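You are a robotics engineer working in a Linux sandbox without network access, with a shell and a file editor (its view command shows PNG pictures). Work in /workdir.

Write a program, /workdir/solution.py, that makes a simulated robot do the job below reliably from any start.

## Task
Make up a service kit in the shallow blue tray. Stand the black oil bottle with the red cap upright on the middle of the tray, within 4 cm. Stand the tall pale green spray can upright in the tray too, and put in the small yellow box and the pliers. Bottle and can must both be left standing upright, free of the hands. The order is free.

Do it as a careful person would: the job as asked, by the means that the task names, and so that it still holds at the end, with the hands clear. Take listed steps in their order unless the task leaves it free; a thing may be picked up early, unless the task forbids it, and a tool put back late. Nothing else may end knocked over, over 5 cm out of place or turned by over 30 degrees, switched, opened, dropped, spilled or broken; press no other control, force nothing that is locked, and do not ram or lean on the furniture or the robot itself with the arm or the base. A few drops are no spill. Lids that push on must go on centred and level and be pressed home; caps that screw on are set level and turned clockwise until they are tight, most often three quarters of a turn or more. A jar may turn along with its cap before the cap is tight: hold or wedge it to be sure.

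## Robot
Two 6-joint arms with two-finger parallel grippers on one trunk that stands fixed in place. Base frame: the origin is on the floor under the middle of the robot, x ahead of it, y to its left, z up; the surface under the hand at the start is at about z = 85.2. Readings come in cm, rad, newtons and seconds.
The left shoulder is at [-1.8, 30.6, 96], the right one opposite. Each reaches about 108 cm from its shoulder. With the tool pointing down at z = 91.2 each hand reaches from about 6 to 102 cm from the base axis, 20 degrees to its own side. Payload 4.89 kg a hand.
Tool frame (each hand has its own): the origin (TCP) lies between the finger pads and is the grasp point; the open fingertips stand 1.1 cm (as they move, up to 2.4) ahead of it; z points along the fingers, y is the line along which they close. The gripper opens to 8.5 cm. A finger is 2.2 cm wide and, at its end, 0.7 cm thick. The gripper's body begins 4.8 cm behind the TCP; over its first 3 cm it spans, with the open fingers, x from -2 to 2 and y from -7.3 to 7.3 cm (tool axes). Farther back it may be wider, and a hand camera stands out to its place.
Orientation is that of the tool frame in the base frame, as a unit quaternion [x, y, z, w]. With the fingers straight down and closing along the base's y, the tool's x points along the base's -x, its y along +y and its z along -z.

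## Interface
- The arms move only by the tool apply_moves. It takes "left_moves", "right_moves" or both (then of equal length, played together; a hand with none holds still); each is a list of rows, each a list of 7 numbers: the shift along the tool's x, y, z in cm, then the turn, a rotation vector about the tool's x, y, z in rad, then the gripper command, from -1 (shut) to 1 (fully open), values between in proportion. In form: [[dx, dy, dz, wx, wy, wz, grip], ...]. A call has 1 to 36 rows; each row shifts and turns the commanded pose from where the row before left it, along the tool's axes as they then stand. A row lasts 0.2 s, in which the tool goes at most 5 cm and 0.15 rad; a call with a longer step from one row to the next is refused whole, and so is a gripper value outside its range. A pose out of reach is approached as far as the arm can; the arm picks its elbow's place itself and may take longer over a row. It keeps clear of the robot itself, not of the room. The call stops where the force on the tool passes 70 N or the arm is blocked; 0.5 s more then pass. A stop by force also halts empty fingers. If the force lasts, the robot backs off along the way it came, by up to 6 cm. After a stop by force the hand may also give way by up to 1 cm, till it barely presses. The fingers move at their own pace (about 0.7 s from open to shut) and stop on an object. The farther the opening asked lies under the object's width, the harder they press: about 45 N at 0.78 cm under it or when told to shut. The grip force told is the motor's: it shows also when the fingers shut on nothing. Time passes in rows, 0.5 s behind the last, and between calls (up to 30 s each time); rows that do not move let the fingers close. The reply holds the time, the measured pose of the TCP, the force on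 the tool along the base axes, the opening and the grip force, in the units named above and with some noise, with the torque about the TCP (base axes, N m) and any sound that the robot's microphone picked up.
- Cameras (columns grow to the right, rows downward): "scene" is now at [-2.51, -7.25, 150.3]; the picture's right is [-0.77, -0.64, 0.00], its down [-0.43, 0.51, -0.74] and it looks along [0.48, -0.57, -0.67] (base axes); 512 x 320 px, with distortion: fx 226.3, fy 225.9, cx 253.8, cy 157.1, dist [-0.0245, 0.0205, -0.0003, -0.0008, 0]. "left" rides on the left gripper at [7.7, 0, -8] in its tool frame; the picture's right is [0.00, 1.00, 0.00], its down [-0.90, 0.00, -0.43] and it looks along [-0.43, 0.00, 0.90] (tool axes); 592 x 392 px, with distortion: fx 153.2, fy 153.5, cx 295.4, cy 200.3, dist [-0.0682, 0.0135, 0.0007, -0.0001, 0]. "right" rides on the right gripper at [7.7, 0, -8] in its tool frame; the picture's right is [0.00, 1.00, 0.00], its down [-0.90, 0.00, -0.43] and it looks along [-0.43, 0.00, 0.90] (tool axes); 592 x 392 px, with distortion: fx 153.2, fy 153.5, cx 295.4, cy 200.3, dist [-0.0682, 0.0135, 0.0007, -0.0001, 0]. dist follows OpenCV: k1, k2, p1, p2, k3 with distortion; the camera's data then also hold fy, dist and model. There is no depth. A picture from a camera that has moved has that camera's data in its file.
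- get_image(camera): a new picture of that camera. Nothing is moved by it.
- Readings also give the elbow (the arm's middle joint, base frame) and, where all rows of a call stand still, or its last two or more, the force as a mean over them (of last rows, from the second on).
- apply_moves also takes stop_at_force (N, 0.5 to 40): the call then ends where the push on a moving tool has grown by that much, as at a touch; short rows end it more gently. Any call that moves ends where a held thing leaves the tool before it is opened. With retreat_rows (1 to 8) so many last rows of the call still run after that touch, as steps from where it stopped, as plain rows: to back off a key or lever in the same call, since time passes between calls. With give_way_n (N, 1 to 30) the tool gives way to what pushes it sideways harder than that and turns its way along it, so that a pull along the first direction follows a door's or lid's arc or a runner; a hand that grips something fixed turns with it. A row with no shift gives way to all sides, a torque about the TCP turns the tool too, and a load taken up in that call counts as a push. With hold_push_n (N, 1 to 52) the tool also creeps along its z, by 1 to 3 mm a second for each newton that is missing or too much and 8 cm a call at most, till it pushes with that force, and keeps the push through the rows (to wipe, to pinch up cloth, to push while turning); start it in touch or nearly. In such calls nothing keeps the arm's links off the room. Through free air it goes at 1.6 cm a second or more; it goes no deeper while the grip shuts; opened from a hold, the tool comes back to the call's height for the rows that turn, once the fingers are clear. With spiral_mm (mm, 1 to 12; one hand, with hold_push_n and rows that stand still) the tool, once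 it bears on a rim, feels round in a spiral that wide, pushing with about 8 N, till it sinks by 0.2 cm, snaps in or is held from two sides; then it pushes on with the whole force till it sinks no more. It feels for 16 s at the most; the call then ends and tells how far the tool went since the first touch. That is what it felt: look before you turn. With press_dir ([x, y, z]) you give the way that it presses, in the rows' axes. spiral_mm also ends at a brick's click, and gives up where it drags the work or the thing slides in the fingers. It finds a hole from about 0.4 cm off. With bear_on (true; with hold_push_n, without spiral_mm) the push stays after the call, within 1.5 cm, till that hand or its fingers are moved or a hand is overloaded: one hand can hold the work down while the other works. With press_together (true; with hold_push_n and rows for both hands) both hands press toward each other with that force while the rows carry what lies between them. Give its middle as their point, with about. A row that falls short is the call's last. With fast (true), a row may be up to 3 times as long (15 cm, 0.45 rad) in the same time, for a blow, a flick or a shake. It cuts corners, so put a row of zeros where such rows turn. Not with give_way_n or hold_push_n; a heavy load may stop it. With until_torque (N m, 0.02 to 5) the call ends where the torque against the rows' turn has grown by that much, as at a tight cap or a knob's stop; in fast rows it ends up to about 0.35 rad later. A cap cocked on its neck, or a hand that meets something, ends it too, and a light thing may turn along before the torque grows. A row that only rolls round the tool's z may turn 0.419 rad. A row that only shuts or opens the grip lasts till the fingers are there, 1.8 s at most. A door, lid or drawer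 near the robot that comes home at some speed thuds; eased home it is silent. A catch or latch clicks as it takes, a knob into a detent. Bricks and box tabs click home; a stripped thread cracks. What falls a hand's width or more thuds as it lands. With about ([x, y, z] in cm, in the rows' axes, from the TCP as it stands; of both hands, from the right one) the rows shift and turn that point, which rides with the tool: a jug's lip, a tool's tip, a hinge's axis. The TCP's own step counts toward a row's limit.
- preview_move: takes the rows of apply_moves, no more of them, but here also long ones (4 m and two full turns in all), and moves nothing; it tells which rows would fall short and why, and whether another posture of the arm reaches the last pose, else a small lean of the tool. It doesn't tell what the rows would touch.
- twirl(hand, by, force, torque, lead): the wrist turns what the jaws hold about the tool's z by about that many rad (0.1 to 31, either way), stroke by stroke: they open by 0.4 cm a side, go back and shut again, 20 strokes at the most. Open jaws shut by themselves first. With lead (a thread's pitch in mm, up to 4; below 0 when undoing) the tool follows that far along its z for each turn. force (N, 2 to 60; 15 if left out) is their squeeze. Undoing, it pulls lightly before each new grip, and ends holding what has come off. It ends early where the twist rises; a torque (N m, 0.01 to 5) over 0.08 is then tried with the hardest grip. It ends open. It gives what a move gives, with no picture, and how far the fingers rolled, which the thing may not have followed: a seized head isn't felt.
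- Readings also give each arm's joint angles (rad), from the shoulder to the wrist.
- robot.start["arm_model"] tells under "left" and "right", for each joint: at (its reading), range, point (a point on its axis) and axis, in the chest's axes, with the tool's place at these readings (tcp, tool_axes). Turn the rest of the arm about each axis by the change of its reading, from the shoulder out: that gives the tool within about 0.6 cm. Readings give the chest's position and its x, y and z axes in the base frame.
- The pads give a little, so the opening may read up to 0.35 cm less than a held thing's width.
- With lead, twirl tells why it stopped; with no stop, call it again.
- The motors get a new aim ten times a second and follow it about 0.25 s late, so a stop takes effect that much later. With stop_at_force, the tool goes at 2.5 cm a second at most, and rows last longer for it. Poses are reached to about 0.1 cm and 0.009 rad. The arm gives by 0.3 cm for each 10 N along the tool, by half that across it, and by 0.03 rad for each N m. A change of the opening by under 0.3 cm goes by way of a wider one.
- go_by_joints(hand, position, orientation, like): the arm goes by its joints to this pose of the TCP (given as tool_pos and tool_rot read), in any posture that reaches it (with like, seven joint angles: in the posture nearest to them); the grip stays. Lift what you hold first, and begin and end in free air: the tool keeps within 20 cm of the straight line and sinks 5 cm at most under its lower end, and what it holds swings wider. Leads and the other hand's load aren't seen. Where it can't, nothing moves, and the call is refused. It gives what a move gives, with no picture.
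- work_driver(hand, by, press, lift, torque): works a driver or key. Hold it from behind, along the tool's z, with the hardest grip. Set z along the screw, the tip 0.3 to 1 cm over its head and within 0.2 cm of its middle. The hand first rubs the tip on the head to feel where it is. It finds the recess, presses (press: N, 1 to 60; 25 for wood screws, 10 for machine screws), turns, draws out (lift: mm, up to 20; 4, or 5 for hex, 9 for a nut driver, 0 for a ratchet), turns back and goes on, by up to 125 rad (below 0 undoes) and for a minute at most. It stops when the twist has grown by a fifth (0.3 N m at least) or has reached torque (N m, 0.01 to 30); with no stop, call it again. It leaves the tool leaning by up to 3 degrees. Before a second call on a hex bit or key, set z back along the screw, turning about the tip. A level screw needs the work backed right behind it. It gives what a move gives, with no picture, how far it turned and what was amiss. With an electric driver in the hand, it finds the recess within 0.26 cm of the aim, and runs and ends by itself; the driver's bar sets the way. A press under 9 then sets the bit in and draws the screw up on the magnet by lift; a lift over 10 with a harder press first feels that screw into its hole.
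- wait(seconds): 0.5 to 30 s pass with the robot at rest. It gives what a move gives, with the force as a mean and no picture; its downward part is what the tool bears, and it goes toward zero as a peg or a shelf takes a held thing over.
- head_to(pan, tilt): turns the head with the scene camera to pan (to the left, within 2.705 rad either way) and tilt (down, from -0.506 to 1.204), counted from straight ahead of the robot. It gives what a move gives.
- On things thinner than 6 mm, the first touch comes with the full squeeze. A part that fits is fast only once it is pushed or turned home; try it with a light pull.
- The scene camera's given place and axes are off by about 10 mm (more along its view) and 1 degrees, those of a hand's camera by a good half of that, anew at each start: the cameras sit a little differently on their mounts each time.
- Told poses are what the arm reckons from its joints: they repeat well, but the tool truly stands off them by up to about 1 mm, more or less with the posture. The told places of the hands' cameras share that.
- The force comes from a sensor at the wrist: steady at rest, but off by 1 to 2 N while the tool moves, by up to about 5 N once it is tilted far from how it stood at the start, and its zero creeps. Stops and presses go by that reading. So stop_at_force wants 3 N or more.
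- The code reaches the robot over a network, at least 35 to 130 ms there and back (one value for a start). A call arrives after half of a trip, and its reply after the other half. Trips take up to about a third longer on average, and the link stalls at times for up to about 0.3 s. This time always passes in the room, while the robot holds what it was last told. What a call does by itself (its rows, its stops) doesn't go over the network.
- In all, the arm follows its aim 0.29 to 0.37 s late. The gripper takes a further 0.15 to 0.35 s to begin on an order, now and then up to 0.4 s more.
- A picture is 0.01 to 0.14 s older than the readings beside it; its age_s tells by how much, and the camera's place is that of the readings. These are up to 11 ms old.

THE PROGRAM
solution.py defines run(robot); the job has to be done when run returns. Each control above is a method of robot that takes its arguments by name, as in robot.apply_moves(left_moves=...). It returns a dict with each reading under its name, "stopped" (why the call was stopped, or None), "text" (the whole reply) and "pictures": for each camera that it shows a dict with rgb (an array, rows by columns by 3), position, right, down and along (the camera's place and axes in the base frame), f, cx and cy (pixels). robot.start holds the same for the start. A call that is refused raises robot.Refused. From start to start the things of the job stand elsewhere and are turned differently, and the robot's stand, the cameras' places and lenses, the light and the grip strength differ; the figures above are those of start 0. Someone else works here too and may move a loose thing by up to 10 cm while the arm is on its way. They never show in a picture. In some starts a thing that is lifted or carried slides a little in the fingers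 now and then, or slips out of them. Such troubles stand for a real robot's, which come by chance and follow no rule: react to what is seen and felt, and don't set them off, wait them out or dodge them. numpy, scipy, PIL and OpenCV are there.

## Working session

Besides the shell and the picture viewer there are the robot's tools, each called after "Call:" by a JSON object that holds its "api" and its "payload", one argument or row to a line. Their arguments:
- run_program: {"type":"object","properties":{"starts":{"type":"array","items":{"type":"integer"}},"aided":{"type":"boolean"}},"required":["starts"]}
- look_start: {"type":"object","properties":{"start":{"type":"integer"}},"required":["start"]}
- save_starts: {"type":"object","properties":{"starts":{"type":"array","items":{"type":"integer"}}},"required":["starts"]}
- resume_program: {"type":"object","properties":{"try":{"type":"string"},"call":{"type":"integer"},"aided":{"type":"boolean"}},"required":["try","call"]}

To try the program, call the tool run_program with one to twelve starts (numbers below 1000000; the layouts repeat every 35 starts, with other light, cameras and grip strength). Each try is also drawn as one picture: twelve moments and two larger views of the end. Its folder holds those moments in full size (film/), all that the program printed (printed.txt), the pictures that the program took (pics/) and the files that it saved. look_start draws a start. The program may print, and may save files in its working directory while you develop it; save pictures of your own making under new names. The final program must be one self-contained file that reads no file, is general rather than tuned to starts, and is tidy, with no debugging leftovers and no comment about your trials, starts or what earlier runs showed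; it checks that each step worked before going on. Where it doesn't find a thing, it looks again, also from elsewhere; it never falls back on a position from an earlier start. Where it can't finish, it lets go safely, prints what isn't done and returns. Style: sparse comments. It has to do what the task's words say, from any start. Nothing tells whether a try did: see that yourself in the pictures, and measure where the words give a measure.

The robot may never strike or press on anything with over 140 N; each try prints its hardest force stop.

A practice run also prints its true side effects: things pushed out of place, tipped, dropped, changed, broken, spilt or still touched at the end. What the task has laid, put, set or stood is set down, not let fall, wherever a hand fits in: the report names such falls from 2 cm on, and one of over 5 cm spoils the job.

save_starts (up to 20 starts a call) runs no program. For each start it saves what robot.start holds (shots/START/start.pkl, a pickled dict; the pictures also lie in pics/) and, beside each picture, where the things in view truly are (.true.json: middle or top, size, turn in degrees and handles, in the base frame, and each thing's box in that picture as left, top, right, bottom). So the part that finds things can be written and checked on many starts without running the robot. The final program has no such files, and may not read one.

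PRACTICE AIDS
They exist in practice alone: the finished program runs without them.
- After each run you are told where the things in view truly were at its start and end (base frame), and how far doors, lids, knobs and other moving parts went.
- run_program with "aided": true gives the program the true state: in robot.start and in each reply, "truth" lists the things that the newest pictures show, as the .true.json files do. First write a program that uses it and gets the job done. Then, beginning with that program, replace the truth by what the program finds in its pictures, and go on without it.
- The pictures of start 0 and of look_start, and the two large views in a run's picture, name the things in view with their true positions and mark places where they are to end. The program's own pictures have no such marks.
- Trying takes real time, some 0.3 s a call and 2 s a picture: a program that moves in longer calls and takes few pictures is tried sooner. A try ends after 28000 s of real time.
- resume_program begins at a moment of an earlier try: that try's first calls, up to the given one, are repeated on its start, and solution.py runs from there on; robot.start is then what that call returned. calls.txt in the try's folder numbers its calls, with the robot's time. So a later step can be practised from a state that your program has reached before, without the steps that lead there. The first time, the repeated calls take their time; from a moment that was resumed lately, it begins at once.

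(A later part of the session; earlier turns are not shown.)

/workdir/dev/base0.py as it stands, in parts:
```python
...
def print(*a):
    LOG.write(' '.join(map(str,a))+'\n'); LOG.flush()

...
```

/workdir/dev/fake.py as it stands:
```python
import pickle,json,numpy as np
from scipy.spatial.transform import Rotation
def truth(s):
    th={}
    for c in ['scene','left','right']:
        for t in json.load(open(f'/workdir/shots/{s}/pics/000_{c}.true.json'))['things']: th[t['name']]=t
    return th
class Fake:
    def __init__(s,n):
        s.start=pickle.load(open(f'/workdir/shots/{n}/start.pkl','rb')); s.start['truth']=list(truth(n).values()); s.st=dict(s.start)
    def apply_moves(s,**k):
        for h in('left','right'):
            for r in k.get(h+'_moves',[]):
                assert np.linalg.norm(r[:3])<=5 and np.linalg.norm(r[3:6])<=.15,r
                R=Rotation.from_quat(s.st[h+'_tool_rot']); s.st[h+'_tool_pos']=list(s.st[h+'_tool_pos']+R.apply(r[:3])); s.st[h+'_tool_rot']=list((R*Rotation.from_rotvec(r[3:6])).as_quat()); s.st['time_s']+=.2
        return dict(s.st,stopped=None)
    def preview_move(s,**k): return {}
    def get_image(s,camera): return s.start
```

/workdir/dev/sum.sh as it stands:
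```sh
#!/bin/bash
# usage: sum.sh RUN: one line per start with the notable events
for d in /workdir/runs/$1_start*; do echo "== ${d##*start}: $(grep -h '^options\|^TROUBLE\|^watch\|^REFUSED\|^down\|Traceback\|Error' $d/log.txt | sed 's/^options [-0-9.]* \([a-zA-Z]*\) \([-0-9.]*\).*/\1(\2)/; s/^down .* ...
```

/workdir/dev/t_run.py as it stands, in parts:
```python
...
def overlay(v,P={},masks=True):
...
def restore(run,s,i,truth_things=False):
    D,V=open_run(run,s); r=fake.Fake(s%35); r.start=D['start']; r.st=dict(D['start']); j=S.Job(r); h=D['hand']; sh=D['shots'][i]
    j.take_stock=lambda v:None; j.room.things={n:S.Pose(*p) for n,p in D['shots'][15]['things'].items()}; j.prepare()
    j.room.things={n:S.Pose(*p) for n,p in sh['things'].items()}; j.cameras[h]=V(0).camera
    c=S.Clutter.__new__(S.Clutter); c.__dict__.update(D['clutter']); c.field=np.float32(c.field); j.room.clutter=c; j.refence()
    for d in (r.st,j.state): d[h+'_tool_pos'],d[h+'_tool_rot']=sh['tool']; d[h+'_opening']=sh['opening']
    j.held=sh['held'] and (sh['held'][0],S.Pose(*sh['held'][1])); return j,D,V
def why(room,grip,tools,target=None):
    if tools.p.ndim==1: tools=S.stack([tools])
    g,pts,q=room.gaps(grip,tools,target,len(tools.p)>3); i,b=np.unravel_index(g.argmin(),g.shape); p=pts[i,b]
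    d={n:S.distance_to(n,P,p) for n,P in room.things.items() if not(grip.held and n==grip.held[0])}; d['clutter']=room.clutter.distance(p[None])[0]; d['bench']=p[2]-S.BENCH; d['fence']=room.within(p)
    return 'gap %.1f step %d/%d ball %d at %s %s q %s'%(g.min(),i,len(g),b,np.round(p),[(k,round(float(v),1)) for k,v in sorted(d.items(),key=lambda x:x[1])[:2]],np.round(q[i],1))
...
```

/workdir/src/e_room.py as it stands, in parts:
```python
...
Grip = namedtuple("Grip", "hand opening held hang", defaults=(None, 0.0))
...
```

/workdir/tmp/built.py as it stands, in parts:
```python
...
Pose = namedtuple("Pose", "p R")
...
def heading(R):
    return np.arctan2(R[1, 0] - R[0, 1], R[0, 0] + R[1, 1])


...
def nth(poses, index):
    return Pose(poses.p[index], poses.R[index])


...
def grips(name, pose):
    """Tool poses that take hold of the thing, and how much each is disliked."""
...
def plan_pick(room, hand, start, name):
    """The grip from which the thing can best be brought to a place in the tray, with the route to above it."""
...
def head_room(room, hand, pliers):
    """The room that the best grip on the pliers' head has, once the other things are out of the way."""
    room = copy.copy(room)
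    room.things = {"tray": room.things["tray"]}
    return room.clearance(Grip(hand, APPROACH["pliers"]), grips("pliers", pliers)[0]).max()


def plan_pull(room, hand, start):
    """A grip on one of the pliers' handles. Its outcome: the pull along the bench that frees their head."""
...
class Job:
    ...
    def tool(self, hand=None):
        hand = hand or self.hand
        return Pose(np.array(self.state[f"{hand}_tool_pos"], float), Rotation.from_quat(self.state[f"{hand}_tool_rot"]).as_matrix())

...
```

Call:
{"api": "run_program", "payload": {
  "starts": [37,42,49,50,53,56,59,63,64,65],
  "aided": true
}}

```text
start 37: the program ran to its end; ended at 333 s after 218 calls; force stops 0; side effects: none; picture: runs/041_start37/film.png
truly, at the start (base frame, cm): motor oil bottle middle [50.0, -26.0, 96.3], turned 90.0 degrees; blue tray top [31.0, -56.5, 85.6], turned 90.0 degrees; parts cleaner can middle [69.9, -71.1, 95.7], turned -165.0 degrees; yellow spark plug box middle [40.8, -24.9, 89.4], turned 72.0 degrees; blue parts tray middle [31.0, -56.5, 87.1], turned 90.0 degrees; blue pliers middle [73.3, -57.2, 85.7], turned 0.0 degrees; lid middle [50.0, -26.0, 106.7], turned 90.0 degrees; oily rag middle [59.1, -46.2, 89.5], turned 130.0 degrees; sliding vice jaw middle [63.0, -19.3, 96.0], slid to 0.8 (shut 0.0, open 8.0); vice handle middle [61.6, -10.0, 86.3], turned to 576.0 degrees (shut 0.0, open 5760.0)
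truly, at the end (base frame, cm): motor oil bottle middle [31.2, -55.8, 96.7], turned -14.0 degrees; blue tray top [31.0, -56.5, 85.6], turned 90.0 degrees; parts cleaner can middle [31.2, -70.1, 96.1], turned -175.0 degrees; yellow spark plug box middle [38.5, -69.7, 89.8], turned -29.0 degrees; blue parts tray middle [31.0, -56.5, 87.1], turned 90.0 degrees; blue pliers middle [30.8, -43.5, 86.1], turned -125.0 degrees; lid middle [31.2, -55.8, 107.1], turned -14.0 degrees; spray button middle [31.2, -70.1, 108.0], slid to -0.0 (shut 0.0, open 0.3)
truly, parts that move: sliding vice jaw slides from 0 (shut) to 80 (open) mm: 8 at the start, 8 to 8 on the way, 8 at the end; vice handle turns from 0 (shut) to 5760 (open) degrees: 576 at the start, 576 to 576 on the way, 576 at the end; spray button slides from 0 (shut) to 3 (open) mm: -0 at the start, -0 to -0 on the way, -0 at the end; pliers handle turns from 0 (shut) to 32 (open) degrees: -0 at the start, -0 to -0 on the way, -0 at the end
Trying again: no way to take hold of the can.
The kit is complete.

start 42: the program ran to its end; ended at 293 s after 181 calls; force stops 0; side effects: none; picture: runs/041_start42/film.png
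truly, at the start (base frame, cm): motor oil bottle middle [50.0, -26.0, 96.3], turned 90.0 degrees; blue tray top [34.0, -48.3, 85.6], turned 92.0 degrees; parts cleaner can middle [69.0, -68.5, 95.7], turned 77.0 degrees; yellow spark plug box middle [29.6, -18.4, 89.4], turned -70.0 degrees; blue parts tray middle [34.0, -48.3, 87.1], turned 92.0 degrees; blue pliers middle [71.8, -59.0, 85.7], turned -86.0 degrees; spray button middle [69.0, -68.5, 107.6], slid to -0.0 (shut 0.0, open 0.3); lid middle [50.0, -26.0, 106.7], turned 90.0 degrees; oily rag middle [59.1, -46.2, 89.5], turned 130.0 degrees; sliding vice jaw middle [63.0, -19.3, 96.0], slid to 0.8 (shut 0.0, open 8.0); vice handle middle [61.6, -10.0, 86.3], turned to 576.0 degrees (shut 0.0, open 5760.0); pliers handle middle [73.6, -60.5, 85.7], turned to -0.0 degrees (shut 0.0, open 32.0)
truly, at the end (base frame, cm): motor oil bottle middle [34.1, -48.5, 96.7], turned 2.0 degrees; blue tray top [34.0, -48.3, 85.6], turned 92.0 degrees; parts cleaner can middle [31.8, -60.5, 96.1], turned 60.0 degrees; yellow spark plug box middle [39.4, -60.3, 89.8], turned -102.0 degrees; blue parts tray middle [34.0, -48.3, 87.1], turned 92.0 degrees; blue pliers middle [33.7, -37.1, 86.1], turned -140.0 degrees; lid middle [34.1, -48.5, 107.1], turned 2.0 degrees; spray button middle [31.8, -60.5, 108.0], slid to -0.0 (shut 0.0, open 0.3); oily rag middle [59.1, -46.2, 89.5], turned 130.0 degrees
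truly, parts that move: spray button slides from 0 (shut) to 3 (open) mm: -0 at the start, -0 to -0 on the way, -0 at the end; sliding vice jaw slides from 0 (shut) to 80 (open) mm: 8 at the start, 8 to 8 on the way, 8 at the end; vice handle turns from 0 (shut) to 5760 (open) degrees: 576 at the start, 576 to 576 on the way, 576 at the end; pliers handle turns from 0 (shut) to 32 (open) degrees: -0 at the start, -0 to 0.6 on the way, -0 at the end
Trying again: the pliers moved.
The kit is complete.

start 49: the program ran to its end; ended at 225 s after 161 calls; force stops 0; side effects: none; picture: runs/041_start49/film.png
truly, at the start (base frame, cm): motor oil bottle middle [50.0, -36.0, 96.3], turned 90.0 degrees; blue tray top [34.0, -58.3, 85.6], turned 92.0 degrees; parts cleaner can middle [60.3, -73.2, 95.7], turned -69.0 degrees; yellow spark plug box middle [25.3, -29.4, 89.4], turned 41.0 degrees; blue parts tray middle [34.0, -58.3, 87.1], turned 92.0 degrees; blue pliers middle [74.4, -63.5, 85.7], turned 5.0 degrees; lid middle [50.0, -36.0, 106.7], turned 90.0 degrees; sliding vice jaw middle [63.0, -29.3, 96.0], slid to 0.8 (shut 0.0, open 8.0); vice handle middle [61.6, -20.0, 86.3], turned to 576.0 degrees (shut 0.0, open 5760.0); oily rag middle [59.1, -56.2, 89.5], turned 130.0 degrees
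truly, at the end (base frame, cm): motor oil bottle middle [34.0, -58.4, 96.7], turned 47.0 degrees; blue tray top [34.0, -58.3, 85.6], turned 92.0 degrees; parts cleaner can middle [39.2, -70.1, 96.1], turned -104.0 degrees; yellow spark plug box middle [31.9, -70.5, 89.8], turned 47.0 degrees; blue parts tray middle [34.0, -58.3, 87.1], turned 92.0 degrees; blue pliers middle [33.2, -45.4, 86.1], turned -123.0 degrees; spray button middle [39.2, -70.1, 108.0], slid to -0.0 (shut 0.0, open 0.3); lid middle [34.0, -58.4, 107.1], turned 47.0 degrees; oily rag middle [59.1, -56.2, 89.5], turned 130.0 degrees
truly, parts that move: sliding vice jaw slides from 0 (shut) to 80 (open) mm: 8 at the start, 8 to 8 on the way, 8 at the end; vice handle turns from 0 (shut) to 5760 (open) degrees: 576 at the start, 576 to 576 on the way, 576 at the end; spray button slides from 0 (shut) to 3 (open) mm: -0 at the start, -0 to -0 on the way, -0 at the end; pliers handle turns from 0 (shut) to 32 (open) degrees: -0 at the start, -0 to -0 on the way, -0 at the end
The kit is complete.

start 50: the program ran to its end; ended at 273 s after 170 calls; force stops 0; side effects: none; picture: runs/041_start50/film.png
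truly, at the start (base frame, cm): motor oil bottle middle [61.4, 13.6, 96.3], turned -80.0 degrees; blue tray top [89.8, -2.5, 85.6], turned 178.0 degrees; parts cleaner can middle [107.9, 38.3, 95.7], turned 116.0 degrees; yellow spark plug box middle [65.6, -1.4, 89.4], turned 105.0 degrees; blue parts tray middle [89.8, -2.5, 87.1], turned 178.0 degrees; blue pliers middle [90.0, 38.0, 85.7], turned -90.0 degrees; lid middle [61.4, 13.6, 106.7], turned -80.0 degrees; sliding vice jaw middle [59.3, 28.0, 96.0], slid to 0.8 (shut 0.0, open 8.0); vice handle middle [50.0, 26.6, 86.3], turned to 576.0 degrees (shut 0.0, open 5760.0)
truly, at the end (base frame, cm): motor oil bottle middle [89.9, -2.8, 96.7], turned -153.0 degrees; blue tray top [89.8, -2.5, 85.6], turned 178.0 degrees; parts cleaner can middle [77.7, -9.1, 96.1], turned 141.0 degrees; yellow spark plug box middle [75.2, 5.0, 89.8], turned 118.0 degrees; blue parts tray middle [89.8, -2.5, 87.1], turned 178.0 degrees; blue pliers middle [80.2, 0.1, 86.1], turned 111.0 degrees; lid middle [89.9, -2.8, 107.1], turned -153.0 degrees; sliding vice jaw middle [59.3, 28.0, 96.0], slid to 0.8 (shut 0.0, open 8.0); spray button middle [77.7, -9.1, 108.0], slid to -0.0 (shut 0.0, open 0.3); oily rag middle [86.2, 24.1, 89.5], turned -140.0 degrees; pliers handle middle [78.0, 0.9, 86.1], turned to -0.0 degrees (shut 0.0, open 32.0)
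truly, parts that move: sliding vice jaw slides from 0 (shut) to 80 (open) mm: 8 at the start, 8 to 8 on the way, 8 at the end; vice handle turns from 0 (shut) to 5760 (open) degrees: 576 at the start, 576 to 576 on the way, 576 at the end; spray button slides from 0 (shut) to 3 (open) mm: -0 at the start, -0 to -0 on the way, -0 at the end; pliers handle turns from 0 (shut) to 32 (open) degrees: -0 at the start, -0 to -0 on the way, -0 at the end
The kit is complete.

start 53: the program ran to its end; ended at 311 s after 189 calls; force stops 0; side effects: pliers was dropped, not set down; blue pliers was let fall 17 cm into its place; picture: runs/041_start53/film.png
truly, at the start (base frame, cm): motor oil bottle middle [42.6, -21.3, 96.3], turned 177.0 degrees; blue tray top [34.0, -48.3, 85.6], turned 92.0 degrees; parts cleaner can middle [53.6, -69.3, 95.7], turned -4.0 degrees; yellow spark plug box middle [33.5, -18.7, 89.4], turned -95.0 degrees; blue parts tray middle [34.0, -48.3, 87.1], turned 92.0 degrees; blue pliers middle [66.6, -63.0, 85.7], turned 179.0 degrees; spray button middle [53.6, -69.3, 107.6], slid to -0.0 (shut 0.0, open 0.3); lid middle [42.6, -21.3, 106.7], turned 177.0 degrees; oily rag middle [59.1, -46.2, 89.5], turned 130.0 degrees; pliers handle middle [65.0, -64.7, 85.7], turned to -0.0 degrees (shut 0.0, open 32.0); sliding vice jaw middle [63.0, -19.3, 96.0], slid to 0.8 (shut 0.0, open 8.0); vice handle middle [61.6, -10.0, 86.3], turned to 576.0 degrees (shut 0.0, open 5760.0)
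truly, at the end (base frame, cm): motor oil bottle middle [34.1, -48.3, 96.7], turned 140.0 degrees; blue tray top [34.0, -48.3, 85.6], turned 92.0 degrees; parts cleaner can middle [39.5, -60.2, 96.1], turned -18.0 degrees; yellow spark plug box middle [38.5, -35.0, 89.8], turned -148.0 degrees; blue parts tray middle [34.0, -48.3, 87.1], turned 92.0 degrees; blue pliers middle [27.0, -42.7, 86.1], turned 121.0 degrees; spray button middle [39.5, -60.2, 108.0], slid to -0.0 (shut 0.0, open 0.3); lid middle [34.1, -48.3, 107.1], turned 140.0 degrees; oily rag middle [59.1, -46.2, 89.5], turned 130.0 degrees
truly, parts that move: spray button slides from 0 (shut) to 3 (open) mm: -0 at the start, -0 to -0 on the way, -0 at the end; pliers handle turns from 0 (shut) to 32 (open) degrees: -0 at the start, -0 to 0.1 on the way, 0 at the end; sliding vice jaw slides from 0 (shut) to 80 (open) mm: 8 at the start, 8 to 8 on the way, 8 at the end; vice handle turns from 0 (shut) to 5760 (open) degrees: 576 at the start, 576 to 576 on the way, 576 at the end
Trying again: the pliers slipped out.
Trying again: the pliers slipped out.
The pliers slipped from the fingers into the tray; left there.
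Trying again: no way to take hold of the box.
Trying again: no way to take hold of the box.
The kit is complete.

start 56: the program ran to its end; ended at 267 s after 188 calls; force stops 0; side effects: none; picture: runs/041_start56/film.png
truly, at the start (base frame, cm): motor oil bottle middle [47.7, -25.7, 96.3], turned 6.0 degrees; blue tray top [34.0, -53.3, 85.6], turned 92.0 degrees; parts cleaner can middle [74.4, -52.8, 95.7], turned -151.0 degrees; yellow spark plug box middle [22.2, -28.4, 89.4], turned 162.0 degrees; blue parts tray middle [34.0, -53.3, 87.1], turned 92.0 degrees; blue pliers middle [70.7, -71.3, 85.7], turned -25.0 degrees; lid middle [47.7, -25.7, 106.7], turned 6.0 degrees; sliding vice jaw middle [63.0, -24.3, 96.0], slid to 0.8 (shut 0.0, open 8.0); vice handle middle [61.6, -15.0, 86.3], turned to 576.0 degrees (shut 0.0, open 5760.0); oily rag middle [59.1, -51.2, 89.5], turned 130.0 degrees
truly, at the end (base frame, cm): motor oil bottle middle [34.0, -52.9, 96.7], turned 17.0 degrees; blue tray top [34.0, -53.3, 85.6], turned 92.0 degrees; parts cleaner can middle [34.5, -66.6, 96.1], turned 176.0 degrees; yellow spark plug box middle [41.2, -65.2, 89.8], turned 137.0 degrees; blue parts tray middle [34.0, -53.3, 87.1], turned 92.0 degrees; blue pliers middle [33.6, -41.8, 86.1], turned -139.0 degrees; lid middle [34.1, -52.9, 107.1], turned 17.0 degrees; spray button middle [34.5, -66.6, 108.0], slid to -0.0 (shut 0.0, open 0.3); oily rag middle [59.1, -51.2, 89.5], turned 130.0 degrees; sliding vice jaw middle [63.0, -24.3, 96.0], slid to 0.8 (shut 0.0, open 8.0)
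truly, parts that move: sliding vice jaw slides from 0 (shut) to 80 (open) mm: 8 at the start, 8 to 8 on the way, 8 at the end; vice handle turns from 0 (shut) to 5760 (open) degrees: 576 at the start, 576 to 576 on the way, 576 at the end; spray button slides from 0 (shut) to 3 (open) mm: -0 at the start, -0 to -0 on the way, -0 at the end; pliers handle turns from 0 (shut) to 32 (open) degrees: -0 at the start, -0 to -0 on the way, -0 at the end; kick-start lever turns from 0 (shut) to 95 (open) degrees: -0 at the start, -0 to -0 on the way, -0 at the end
Trying again: the can slipped out.
The kit is complete.

start 59: the program ran to its end; ended at 246 s after 165 calls; force stops 0; side effects: none; picture: runs/041_start59/film.png
truly, at the start (base frame, cm): motor oil bottle middle [66.0, 25.0, 96.3], turned 180.0 degrees; blue tray top [84.6, 7.5, 85.6], turned -178.0 degrees; parts cleaner can middle [100.6, 36.9, 95.7], turned -153.0 degrees; yellow spark plug box middle [58.8, 4.0, 89.4], turned -103.0 degrees; blue parts tray middle [84.6, 7.5, 87.1], turned -178.0 degrees; blue pliers middle [90.0, 48.0, 85.7], turned -90.0 degrees; lid middle [66.0, 25.0, 106.7], turned 180.0 degrees; sliding vice jaw middle [59.3, 38.0, 96.0], slid to 0.8 (shut 0.0, open 8.0); vice handle middle [50.0, 36.6, 86.3], turned to 576.0 degrees (shut 0.0, open 5760.0)
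truly, at the end (base frame, cm): motor oil bottle middle [84.7, 7.3, 96.7], turned 167.0 degrees; parts cleaner can middle [96.4, 12.9, 96.1], turned 179.0 degrees; yellow spark plug box middle [69.6, 9.4, 89.8], turned -103.0 degrees; blue parts tray middle [84.6, 7.5, 87.1], turned -178.0 degrees; blue pliers middle [71.7, 4.2, 86.1], turned -49.0 degrees; lid middle [84.7, 7.3, 107.1], turned 167.0 degrees
truly, parts that move: sliding vice jaw slides from 0 (shut) to 80 (open) mm: 8 at the start, 8 to 8 on the way, 8 at the end; vice handle turns from 0 (shut) to 5760 (open) degrees: 576 at the start, 576 to 576 on the way, 576 at the end; spray button slides from 0 (shut) to 3 (open) mm: -0 at the start, -0 to -0 on the way, -0 at the end; pliers handle turns from 0 (shut) to 32 (open) degrees: -0 at the start, -0 to -0 on the way, -0 at the end
The kit is complete.

start 63: the program ran to its end; ended at 233 s after 160 calls; force stops 0; side effects: none; picture: runs/041_start63/film.png
truly, at the start (base frame, cm): motor oil bottle middle [44.7, -37.3, 96.3], turned 53.0 degrees; blue tray top [33.1, -70.3, 85.6], turned 79.0 degrees; parts cleaner can middle [69.6, -82.5, 95.7], turned 26.0 degrees; yellow spark plug box middle [22.0, -33.2, 89.4], turned 54.0 degrees; blue parts tray middle [33.1, -70.3, 87.1], turned 79.0 degrees; blue pliers middle [74.0, -63.6, 85.7], turned -8.0 degrees; lid middle [44.7, -37.3, 106.7], turned 53.0 degrees; sliding vice jaw middle [63.0, -29.3, 96.0], slid to 0.8 (shut 0.0, open 8.0); vice handle middle [61.6, -20.0, 86.3], turned to 576.0 degrees (shut 0.0, open 5760.0)
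truly, at the end (base frame, cm): motor oil bottle middle [33.5, -70.3, 96.7], turned 3.0 degrees; blue tray top [33.1, -70.3, 85.6], turned 79.0 degrees; parts cleaner can middle [36.1, -83.5, 96.1], turned -23.0 degrees; yellow spark plug box middle [28.5, -83.2, 89.8], turned 64.0 degrees; blue parts tray middle [33.1, -70.3, 87.1], turned 79.0 degrees; blue pliers middle [35.5, -59.0, 86.1], turned -152.0 degrees; spray button middle [36.1, -83.5, 108.0], slid to -0.0 (shut 0.0, open 0.3); lid middle [33.5, -70.3, 107.1], turned 3.0 degrees
truly, parts that move: sliding vice jaw slides from 0 (shut) to 80 (open) mm: 8 at the start, 8 to 8 on the way, 8 at the end; vice handle turns from 0 (shut) to 5760 (open) degrees: 576 at the start, 576 to 576 on the way, 576 at the end; spray button slides from 0 (shut) to 3 (open) mm: -0 at the start, -0 to -0 on the way, -0 at the end; pliers handle turns from 0 (shut) to 32 (open) degrees: -0 at the start, -0 to -0 on the way, -0 at the end
The kit is complete.

start 64: the program ran to its end; ended at 251 s after 169 calls; force stops 0; side effects: none; picture: runs/041_start64/film.png
truly, at the start (base frame, cm): motor oil bottle middle [50.0, -41.0, 96.3], turned 90.0 degrees; blue tray top [34.0, -63.3, 85.6], turned 92.0 degrees; parts cleaner can middle [70.9, -85.0, 95.7], turned 85.0 degrees; yellow spark plug box middle [31.9, -37.7, 89.4], turned -9.0 degrees; blue parts tray middle [34.0, -63.3, 87.1], turned 92.0 degrees; blue pliers middle [73.9, -71.7, 85.7], turned 165.0 degrees; lid middle [50.0, -41.0, 106.7], turned 90.0 degrees; sliding vice jaw middle [63.0, -34.3, 96.0], slid to 0.8 (shut 0.0, open 8.0); oily rag middle [59.1, -61.2, 89.5], turned 130.0 degrees; vice handle middle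 [61.6, -25.0, 86.3], turned to 576.0 degrees (shut 0.0, open 5760.0)
truly, at the end (base frame, cm): motor oil bottle middle [33.9, -63.4, 96.7], turned 32.0 degrees; blue tray top [34.0, -63.3, 85.6], turned 92.0 degrees; parts cleaner can middle [39.1, -75.2, 96.1], turned 57.0 degrees; yellow spark plug box middle [29.4, -75.6, 89.8], turned -58.0 degrees; blue parts tray middle [34.0, -63.3, 87.1], turned 92.0 degrees; blue pliers middle [36.2, -51.8, 86.1], turned -154.0 degrees; spray button middle [39.1, -75.2, 108.0], slid to -0.0 (shut 0.0, open 0.3); lid middle [33.9, -63.4, 107.1], turned 32.0 degrees
truly, parts that move: sliding vice jaw slides from 0 (shut) to 80 (open) mm: 8 at the start, 8 to 8 on the way, 8 at the end; vice handle turns from 0 (shut) to 5760 (open) degrees: 576 at the start, 576 to 576 on the way, 576 at the end; spray button slides from 0 (shut) to 3 (open) mm: -0 at the start, -0 to -0 on the way, -0 at the end; pliers handle turns from 0 (shut) to 32 (open) degrees: -0 at the start, -0 to -0 on the way, -0 at the end
The kit is complete.

start 65: the program ran to its end; ended at 282 s after 189 calls; force stops 0; side effects: none; picture: runs/041_start65/film.png
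truly, at the start (base frame, cm): motor oil bottle middle [50.0, -31.0, 96.3], turned 90.0 degrees; blue tray top [31.5, -68.4, 85.6], turned -83.0 degrees; parts cleaner can middle [57.7, -73.5, 95.7], turned 21.0 degrees; yellow spark plug box middle [24.0, -23.8, 89.4], turned -2.0 degrees; blue parts tray middle [31.5, -68.4, 87.1], turned -83.0 degrees; blue pliers middle [71.0, -69.7, 85.7], turned 179.0 degrees; lid middle [50.0, -31.0, 106.7], turned 90.0 degrees; oily rag middle [59.1, -51.2, 89.5], turned 130.0 degrees; spray button middle [57.7, -73.5, 107.6], slid to -0.0 (shut 0.0, open 0.3); sliding vice jaw middle [63.0, -24.3, 96.0], slid to 0.8 (shut 0.0, open 8.0); vice handle middle [61.6, -15.0, 86.3], turned to 576.0 degrees (shut 0.0, open 5760.0)
truly, at the end (base frame, cm): motor oil bottle middle [31.4, -68.1, 96.7], turned 25.0 degrees; blue tray top [31.5, -68.4, 85.6], turned -83.0 degrees; parts cleaner can middle [37.4, -79.6, 96.1], turned -6.0 degrees; yellow spark plug box middle [30.6, -82.0, 89.8], turned 6.0 degrees; blue parts tray middle [31.5, -68.4, 87.1], turned -83.0 degrees; blue pliers middle [29.9, -56.7, 86.1], turned -136.0 degrees; lid middle [31.4, -68.1, 107.1], turned 25.0 degrees; spray button middle [37.4, -79.6, 108.0], slid to -0.0 (shut 0.0, open 0.3); oily rag middle [59.1, -51.2, 89.5], turned 130.0 degrees
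truly, parts that move: spray button slides from 0 (shut) to 3 (open) mm: -0 at the start, -0 to -0 on the way, -0 at the end; sliding vice jaw slides from 0 (shut) to 80 (open) mm: 8 at the start, 8 to 8 on the way, 8 at the end; vice handle turns from 0 (shut) to 5760 (open) degrees: 576 at the start, 576 to 576 on the way, 576 at the end; pliers handle turns from 0 (shut) to 32 (open) degrees: -0 at the start, -0 to 15.6 on the way, -0 at the end
Trying again: the pliers moved.
The kit is complete.
```

```bash
cd /workdir; bash dev/sum.sh 041; awk '/^things/{f=1} f' runs/041_start53/log.txt | grep -v '^backers\|^things\|^labels' | cut -c1-200 | head -90
```

```text
== 37: pliers(1.71) d-0.0 box(1.1) d-0.0 can(1.1) REFUSED row 9, 10, 11, 12, 13, 14, 15, 16, 17, 18, 19, 20, 21, 22, 23, 24, 25, 34, 35, 36  REFUSED row 16, 17, 18, 19, 20, 21, 22, 23, 34, 35, 36 (row 16: the arm would meet the rob REFUSED row 35, 36 (row 35: the arm would meet the robot's body; short by 1.6 cm and 0.0 r d-0.01 can(1.1) REFUSED row 35, 36 (row 35: the arm would meet the robot's body; short by 1.6 cm and 0.0 r d0.02 can(0.59) REFUSED row 5, 6, 7, 8, 9, 10, 11, 12, 13, 14, 15 (row 5: the arm would meet the robot's b [no way to take hold of the can] bottle(-0.89) d-0.05 can(0.31) d0.03 
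== 42: box(1.1) d0.01 can(0.9) d-0.0 pliers(1.03) [the pliers moved] pliers(0.95) d-0.01 bottle(1.1) d0.02 
== 49: pliers(1.17) d0.04 box(1.1) d-0.05 can(1.1) w:box:0.4>0.55 d0.02 bottle(1.1) d0.04 
== 50: pliers(1.14) d0.01 can(0.1) d0.02 bottle(1.1) d-0.07 box(0.52) d0.03 
== 53: REFUSED row 36 (row 36: the arm would meet the robot's body; short by 0.9 cm and 0.0 rad;  pliers(0.45) [the pliers slipped out] pliers(0.18) [the pliers slipped out] box(0.53) REFUSED row 31, 33, 34, 35 (row 31: the arm would meet the robot's body; short by 2.0 cm a [no way to take hold of the box] box(0.53) REFUSED row 32, 33, 34, 35, 36 (row 32: the arm would meet the robot's body; short by 1.9  [no way to take hold of the box] can(0.05) d-0.0 bottle(1.05) d0.04 box(1.1) d-0.17 
== 56: box(1.1) d-0.36 pliers(0.95) d0.02 can(1.1) [the can slipped out] can(1.1) d0.0 bottle(1.1) d0.14 
== 59: pliers(0.89) d9.53 d-0.01 box(1.1) d-0.02 can(1.1) d-0.0 bottle(1.1) d0.17 
== 63: box(1.1) d0.5 pliers(0.95) d-0.03 can(1.1) d0.22 bottle(1.1) d0.07 
== 64: pliers(1.07) d9.61 d-0.1 box(1.1) d-0.01 can(1.1) d0.01 bottle(1.1) w:box:0.46>0.47 d0.08 
== 65: pliers(0.18) [the pliers moved] box(1.1) d0.04 can(1.1) d-0.0 pliers(0.96) d8.87 d-0.06 bottle(1.1) d0.08 
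pull 1.03 False
options 0.0 pliers 0.45 [0.31, -0.43, -0.85]
#41 t=78.6 apply r 19  p [59.77, -47.21, 122.61] o 4.83 F [-0.5, 0.8, 0.4] q1 -0.32  
#42 t=83.2 apply r 19  p [64.42, -62.31, 113.2] o 4.83 F [0.2, -0.4, 0.9] q1 -0.46  
#43 pic 15 right cover [98.7, -67.6, 89.0] 128.0
#44 t=85.2 apply r 6  p [64.33, -62.36, 103.51] o 4.83 F [-0.2, -1.0, 1.3] q1 -0.46  
#45 pic 16 right 
#46 t=87.3 apply r 6  p [64.37, -62.26, 93.84] o 4.83 F [0.0, -1.1, 1.6] q1 -0.45  
#47 pic 17 right 
refit pliers 1.68 [-0.12, -0.31, 0.0] -0.0
#48 t=88.6 apply r 1  p [64.28, -62.65, 93.86] o 4.83 F [-0.3, -1.1, 1.5] q1 -0.46  
#49 t=90.9 apply r 6 {'stop_at_force': 6} p [65.28, -64.11, 90.92] o 4.83 F [-0.4, -1.5, 1.5] q1 -0.48  
#50 pic 18 right 
refit pliers 1.55 [0.22, -0.24, 0.0] 0.02
#51 t=93.5 apply r 6 {'stop_at_force': 6} p [66.49, -65.6, 87.84] o 4.83 F [-0.7, -1.6, 1.4] q1 -0.49  
#52 pic 19 right 
refit pliers 0.72 [0.27, 0.15, 0.0] 0.07
#53 t=95.8 apply r 3  p [66.51, -65.6, 87.93] o 1.86 F [0.04, -1.26, 2.33] q1 -0.49  
grip pliers 1.86 35.2
#54 t=97.5 apply r 5 {'stop_at_force': 25} p [66.5, -65.61, 88.83] o 1.86 F [-0.4, -1.5, -1.3] q1 -0.49  
#55 pic 20 right 
carry 1.21 [31.73, -37.83, 88.33] 19.5
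heights [0.9, 2.8, 4.7, 6.6, 8.5, 10.4, 12.3, 14.2, 16.1, 18.0, 19.9, 19.9, 19.9, 19.9, 19.9, 19.9, 19.9, 19.9, 19.9, 19.9, 19.9, 19.9, 19.9, 19.9, 19.9, 19.9, 19.9, 19.9, 19.9, 19.9, 19.9, 19.9, 19.9
#57 t=100.3 apply r 6  p [66.48, -65.64, 98.32] o 1.86 F [-0.7, -1.2, -0.9] q1 -0.49  
#58 pic 21 right 
#59 t=102.3 apply r 6  p [66.58, -65.66, 107.87] o 0.0 F [-1.1, -1.2, 0.4] q1 -0.49  ['heard: thud']
#60 t=104.5 apply r 3  p [66.58, -65.66, 107.86] o 3.8 F [-1.1, -1.38, 0.48] q1 -0.49  
#61 t=106.6 apply r 7  p [64.39, -62.63, 113.79] o 3.8 F [-0.3, -1.2, 0.8] q1 -0.46  
TROUBLE the pliers slipped out
#63 t=110.1 apply r 13  p [56.85, -55.09, 129.4] o 8.51 F [-0.4, 0.2, -0.7] q1 -0.51  
#64 pic 22 right pliers [66.2, -63.8, 85.7] 173.0
#66 t=113.3 apply r 11  p [26.76, -35.66, 129.51] o 8.51 F [0.3, -0.3, -0.1] q1 -0.35  
#67 pic 23 right 
pull 1.07 False
options 0.02 pliers 0.18 [0.27, -0.46, -0.85]
#69 t=127.5 apply r 19  p [63.98, -62.97, 112.93] o 4.79 F [-0.7, -0.8, 0.9] q1 -0.45  
#70 pic 24 right handle [64.4, -65.4, 85.7] 
#71 t=129.6 apply r 6  p [63.99, -62.99, 103.58] o 4.79 F [-0.3, -0.9, 0.9] q1 -0.45  
#72 pic 25 right 
#73 t=131.6 apply r 6  p [63.98, -63.02, 93.79] o 4.79 F [-0.6, -1.6, 1.1] q1 -0.45  
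#74 pic 26 right 
refit pliers 1.86 [0.08, -0.12, 0.0] -0.04
#75 t=132.9 apply r 1  p [64.3, -62.97, 93.93] o 4.79 F [-0.8, -0.9, 0.6] q1 -0.44  
#76 t=135.2 apply r 6 {'stop_at_force': 6} p [65.07, -64.73, 90.81] o 4.79 F [0.0, -1.1, 1.5] q1 -0.46  
#77 pic 27 right 
refit pliers 1.72 [0.1, 0.23, 0.0] 0.01
#78 t=137.8 apply r 6 {'stop_at_force': 6} p [66.06, -66.25, 87.95] o 4.79 F [0.0, -1.4, 1.9] q1 -0.48  
#79 pic 28 right 
refit pliers 1.42 [0.14, 0.47, 0.0] 0.06
#80 t=139.8 apply r 3  p [66.07, -66.25, 88.0] o 1.82 F [0.25, -2.15, 2.39] q1 -0.48  
grip pliers 1.82 35.2
#81 t=141.6 apply r 5 {'stop_at_force': 25} p [66.06, -66.27, 88.9] o 1.82 F [-0.5, -1.3, -1.3] q1 -0.48  
#82 pic 29 right 
carry 0.9 [29.43, -38.45, 88.4] 18.0
heights [0.9, 2.8, 4.8, 6.7, 8.7, 10.6, 12.6, 14.5, 16.5, 18.4, 18.4, 18.4, 18.4, 18.4, 18.4, 18.4, 18.4, 18.4, 18.4, 18.4, 18.4, 18.4, 18.4, 18.4, 18.4, 18.4, 18.4, 18.4, 18.4, 18.4, 18.4, 18.4, 18.4
#84 t=145.1 apply r 10  p [66.08, -66.35, 106.45] o 1.82 F [-0.2, -1.3, -1.8] q1 -0.48  
#85 pic 30 right 
#86 t=147.8 apply r 9  p [53.24, -56.65, 106.4] o 1.82 F [-0.8, -1.3, -1.7] q1 -0.32  
#87 pic 31 right 
#88 t=150.2 apply r 8  p [42.23, -48.13, 106.41] o 1.82 F [-0.4, -0.3, -1.0] q1 -0.19  
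#89 pic 32 right SLID pliers [-0.0, -0.2, -0.4] tilt 7
#90 t=152.8 apply r 9  p [29.39, -38.38, 106.38] o 1.82 F [-0.4, 0.5, -1.4] q1 -0.09  
#91 pic 33 right SLID pliers [-0.2, -0.1, -0.7] tilt 11
#92 t=154.0 apply r 5  p [29.46, -38.43, 106.21] o 0.0 F [-1.0, 0.9, 0.1] q1 -0.09 stopped in row 3 (right hand): the held thing left the tool; the commanded pose is now the measured one ['heard: thud
#93 t=155.9 apply r 3  p [29.48, -38.45, 106.19] o 3.8 F [-0.27, 1.34, 0.02] q1 -0.09  
#94 t=158.0 apply r 7  p [32.61, -36.44, 112.13] o 3.8 F [-0.6, 1.4, -0.1] q1 -0.02  
TROUBLE the pliers slipped out
#96 t=161.0 apply r 10  p [32.28, -34.3, 130.63] o 8.51 F [-0.6, -0.3, -0.1] q1 -0.04  
#97 pic 34 right pliers [27.0, -42.7, 86.1] 121.0
#99 t=164.5 apply r 12  p [62.62, -56.52, 129.52] o 8.51 F [-0.1, 0.4, -0.6] q1 -0.47  
#100 pic 35 right 
options 0.0 box 0.53 [0.86, -0.07, -0.5]
REFUSED row 31, 33, 34, 35 (row 31: the arm would meet the robot's body; short by 2.0 cm and 0.0 rad; another posture of the arm reaches the last pose)
TROUBLE no way to take hold of the box
options 0.0 box 0.53 [0.86, -0.07, -0.5]
REFUSED row 32, 33, 34, 35, 36 (row 32: the arm would meet the robot's body; short by 1.9 cm and 0.0 rad; another posture of the arm reaches the last pose)
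TROUBLE no way to take hold of the box
options 0.15 can 0.05 [-0.67, -0.68, -0.31]
#104 t=207.6 apply r 26  p [58.33, -64.41, 100.51] o 8.51 F [-2.3, 1.1, 2.9] q1 -0.28  
#105 pic 36 right handle [24.7, -42.2, 86.1] 
refit can 0.91 [-0.31, -0.19, 0.0] 0.0
#106 t=208.7 apply r 1  p [58.06, -64.61, 100.32] o 8.51 F [-1.4, 0.3, 2.6] q1 -0.29  
#107 t=210.9 apply r 6 {'stop_at_force': 6} p [55.66, -66.82, 99.35] o 8.51 F [-1.4, 1.1, 2.3] q1 -0.33  
#108 pic 37 right 
refit can 0.92 [0.0, 0.0, 0.0] 0.0
#109 t=213.4 apply r 6 {'stop_at_force': 6} p [53.43, -69.23, 98.17] o 8.51 F [-1.2, 0.9, 2.6] q1 -0.38  
#110 pic 38 right 
refit can 0.64 [0.0, 0.0, 0.0] 0.0
#111 t=215.9 apply r 3  p [53.46, -69.25, 98.2] o 6.42 F [-1.55, 0.99, 2.59] q1 -0.38  
grip can 6.42 34.4
```

```bash
cd /workdir/dev && cat > e14.py <<'E'
from t_run import *
j,D,V=restore('041',53,35)
j.room.things={n:S.Pose(*p) for n,p in D['shots'][36]['things'].items()}
room=j.room; t=j.tool(); g=S.Grip(j.hand,4.8)
P=room.things['pliers']; print(np.round(P.p,1),S.heading(P.R), room.arms[j.hand].base)
tools,c=S.grips('pliers',P)
for i in range(len(c)): print(i,round(c[i],1),why(room,g,S.nth(tools,i),'pliers'))
print(S.head_room(room,j.hand,P)); p=S.plan_pick(room,j.hand,t,'pliers'); print(p and p.gap)
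p=S.plan_pull(room,j.hand,t); print(p and (p.gap,p.merit,p.outcome))
cv2.imwrite('../tmp/a.png',np.vstack([overlay(V(i),room.things,False) for i in (34,35)]))
E
python e14.py
```

```text
[ 24.5 -45.1  85.6] -1.9931324657565794 [  6.01 -42.    96.  ]
0 4.8 gap -4.7 step 0/1 ball 43 at [ 18. -47.  93.] [('tray', 5.1), ('pliers', 7.4)] q [-1.6 -0.8  2.7  1.3  1.4 -2.8]
1 3.4 gap -4.7 step 0/1 ball 43 at [ 18. -46.  93.] [('tray', 5.2), ('pliers', 7.7)] q [-1.5 -0.9  2.7  1.4  1.4 -2.7]
2 2.3 gap -7.6 step 0/1 ball 5 at [  0.  -6. 118.] [('fence', 32.1), ('bench', 33.1)] q [-1.4 -1.   2.7  1.5  1.4 -2.6]
3 1.4 gap -6.8 step 0/1 ball 4 at [  6.  -3. 117.] [('bench', 32.2), ('fence', 37.9)] q [-1.2 -1.   2.7  1.6  1.5 -2.4]
4 0.8 gap -11.1 step 0/1 ball 4 at [ -3.  -5. 119.] [('fence', 29.4), ('bench', 34.1)] q [-1.  -1.   2.7  1.8  1.6 -2.1]
5 1.4 gap -4.4 step 0/1 ball 4 at [ -9. -10. 123.] [('fence', 22.3), ('bench', 37.8)] q [-0.7 -0.9  2.7  1.9  1.7 -1.9]
6 2.3 gap -1.9 step 0/1 ball 23 at [ 22. -43.  87.] [('tray', -0.9), ('bench', 1.5)] q [-0.5 -0.7  2.7  2.   1.8 -1.7]
7 3.4 gap -1.9 step 0/1 ball 23 at [ 22. -43.  87.] [('tray', -0.9), ('pliers', 1.5)] q [-0.3 -0.6  2.7  2.1  2.  -1.5]
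8 4.8 gap -1.9 step 0/1 ball 23 at [ 22. -43.  87.] [('tray', -0.8), ('pliers', 1.4)] q [-0.2 -0.5  2.7  2.1  2.1 -1.3]
9 4.0 gap -1.9 step 0/1 ball 22 at [ 22. -43.  87.] [('tray', -0.8), ('pliers', 1.4)] q [-0.2 -0.5  2.7  2.1  2.1  1.9]
10 2.6 gap -1.9 step 0/1 ball 22 at [ 22. -43.  87.] [('tray', -0.9), ('pliers', 1.5)] q [-0.3 -0.6  2.7  2.1  2.   1.7]
11 1.5 gap -1.9 step 0/1 ball 22 at [ 22. -43.  87.] [('tray', -0.9), ('bench', 1.5)] q [-0.5 -0.7  2.7  2.   1.8  1.5]
12 0.6 gap -4.4 step 0/1 ball 4 at [ -9. -10. 123.] [('fence', 22.3), ('bench', 37.8)] q [-0.7 -0.9  2.7  1.9  1.7  1.3]
13 0.0 gap -11.1 step 0/1 ball 4 at [ -3.  -5. 119.] [('fence', 29.4), ('bench', 34.1)] q [-1.  -1.   2.7  1.8  1.6  1. ]
14 0.6 gap -6.8 step 0/1 ball 4 at [  6.  -3. 117.] [('bench', 32.2), ('fence', 37.9)] q [-1.2 -1.   2.7  1.6  1.5  0.8]
15 1.5 gap -7.6 step 0/1 ball 5 at [  0.  -6. 118.] [('fence', 32.1), ('bench', 33.1)] q [-1.4 -1.   2.7  1.5  1.4  0.6]
16 2.6 gap -4.7 step 0/1 ball 35 at [ 18. -46.  93.] [('tray', 5.2), ('pliers', 7.7)] q [-1.5 -0.9  2.7  1.4  1.4  0.4]
17 4.0 gap -4.7 step 0/1 ball 35 at [ 18. -47.  93.] [('tray', 5.1), ('pliers', 7.4)] q [-1.6 -0.8  2.7  1.3  1.4  0.3]
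-1.8530938374167572
None
(np.float64(1.708066423782639), np.float64(1.2), array([5.79555496, 1.55291427, 0.        ]))
```

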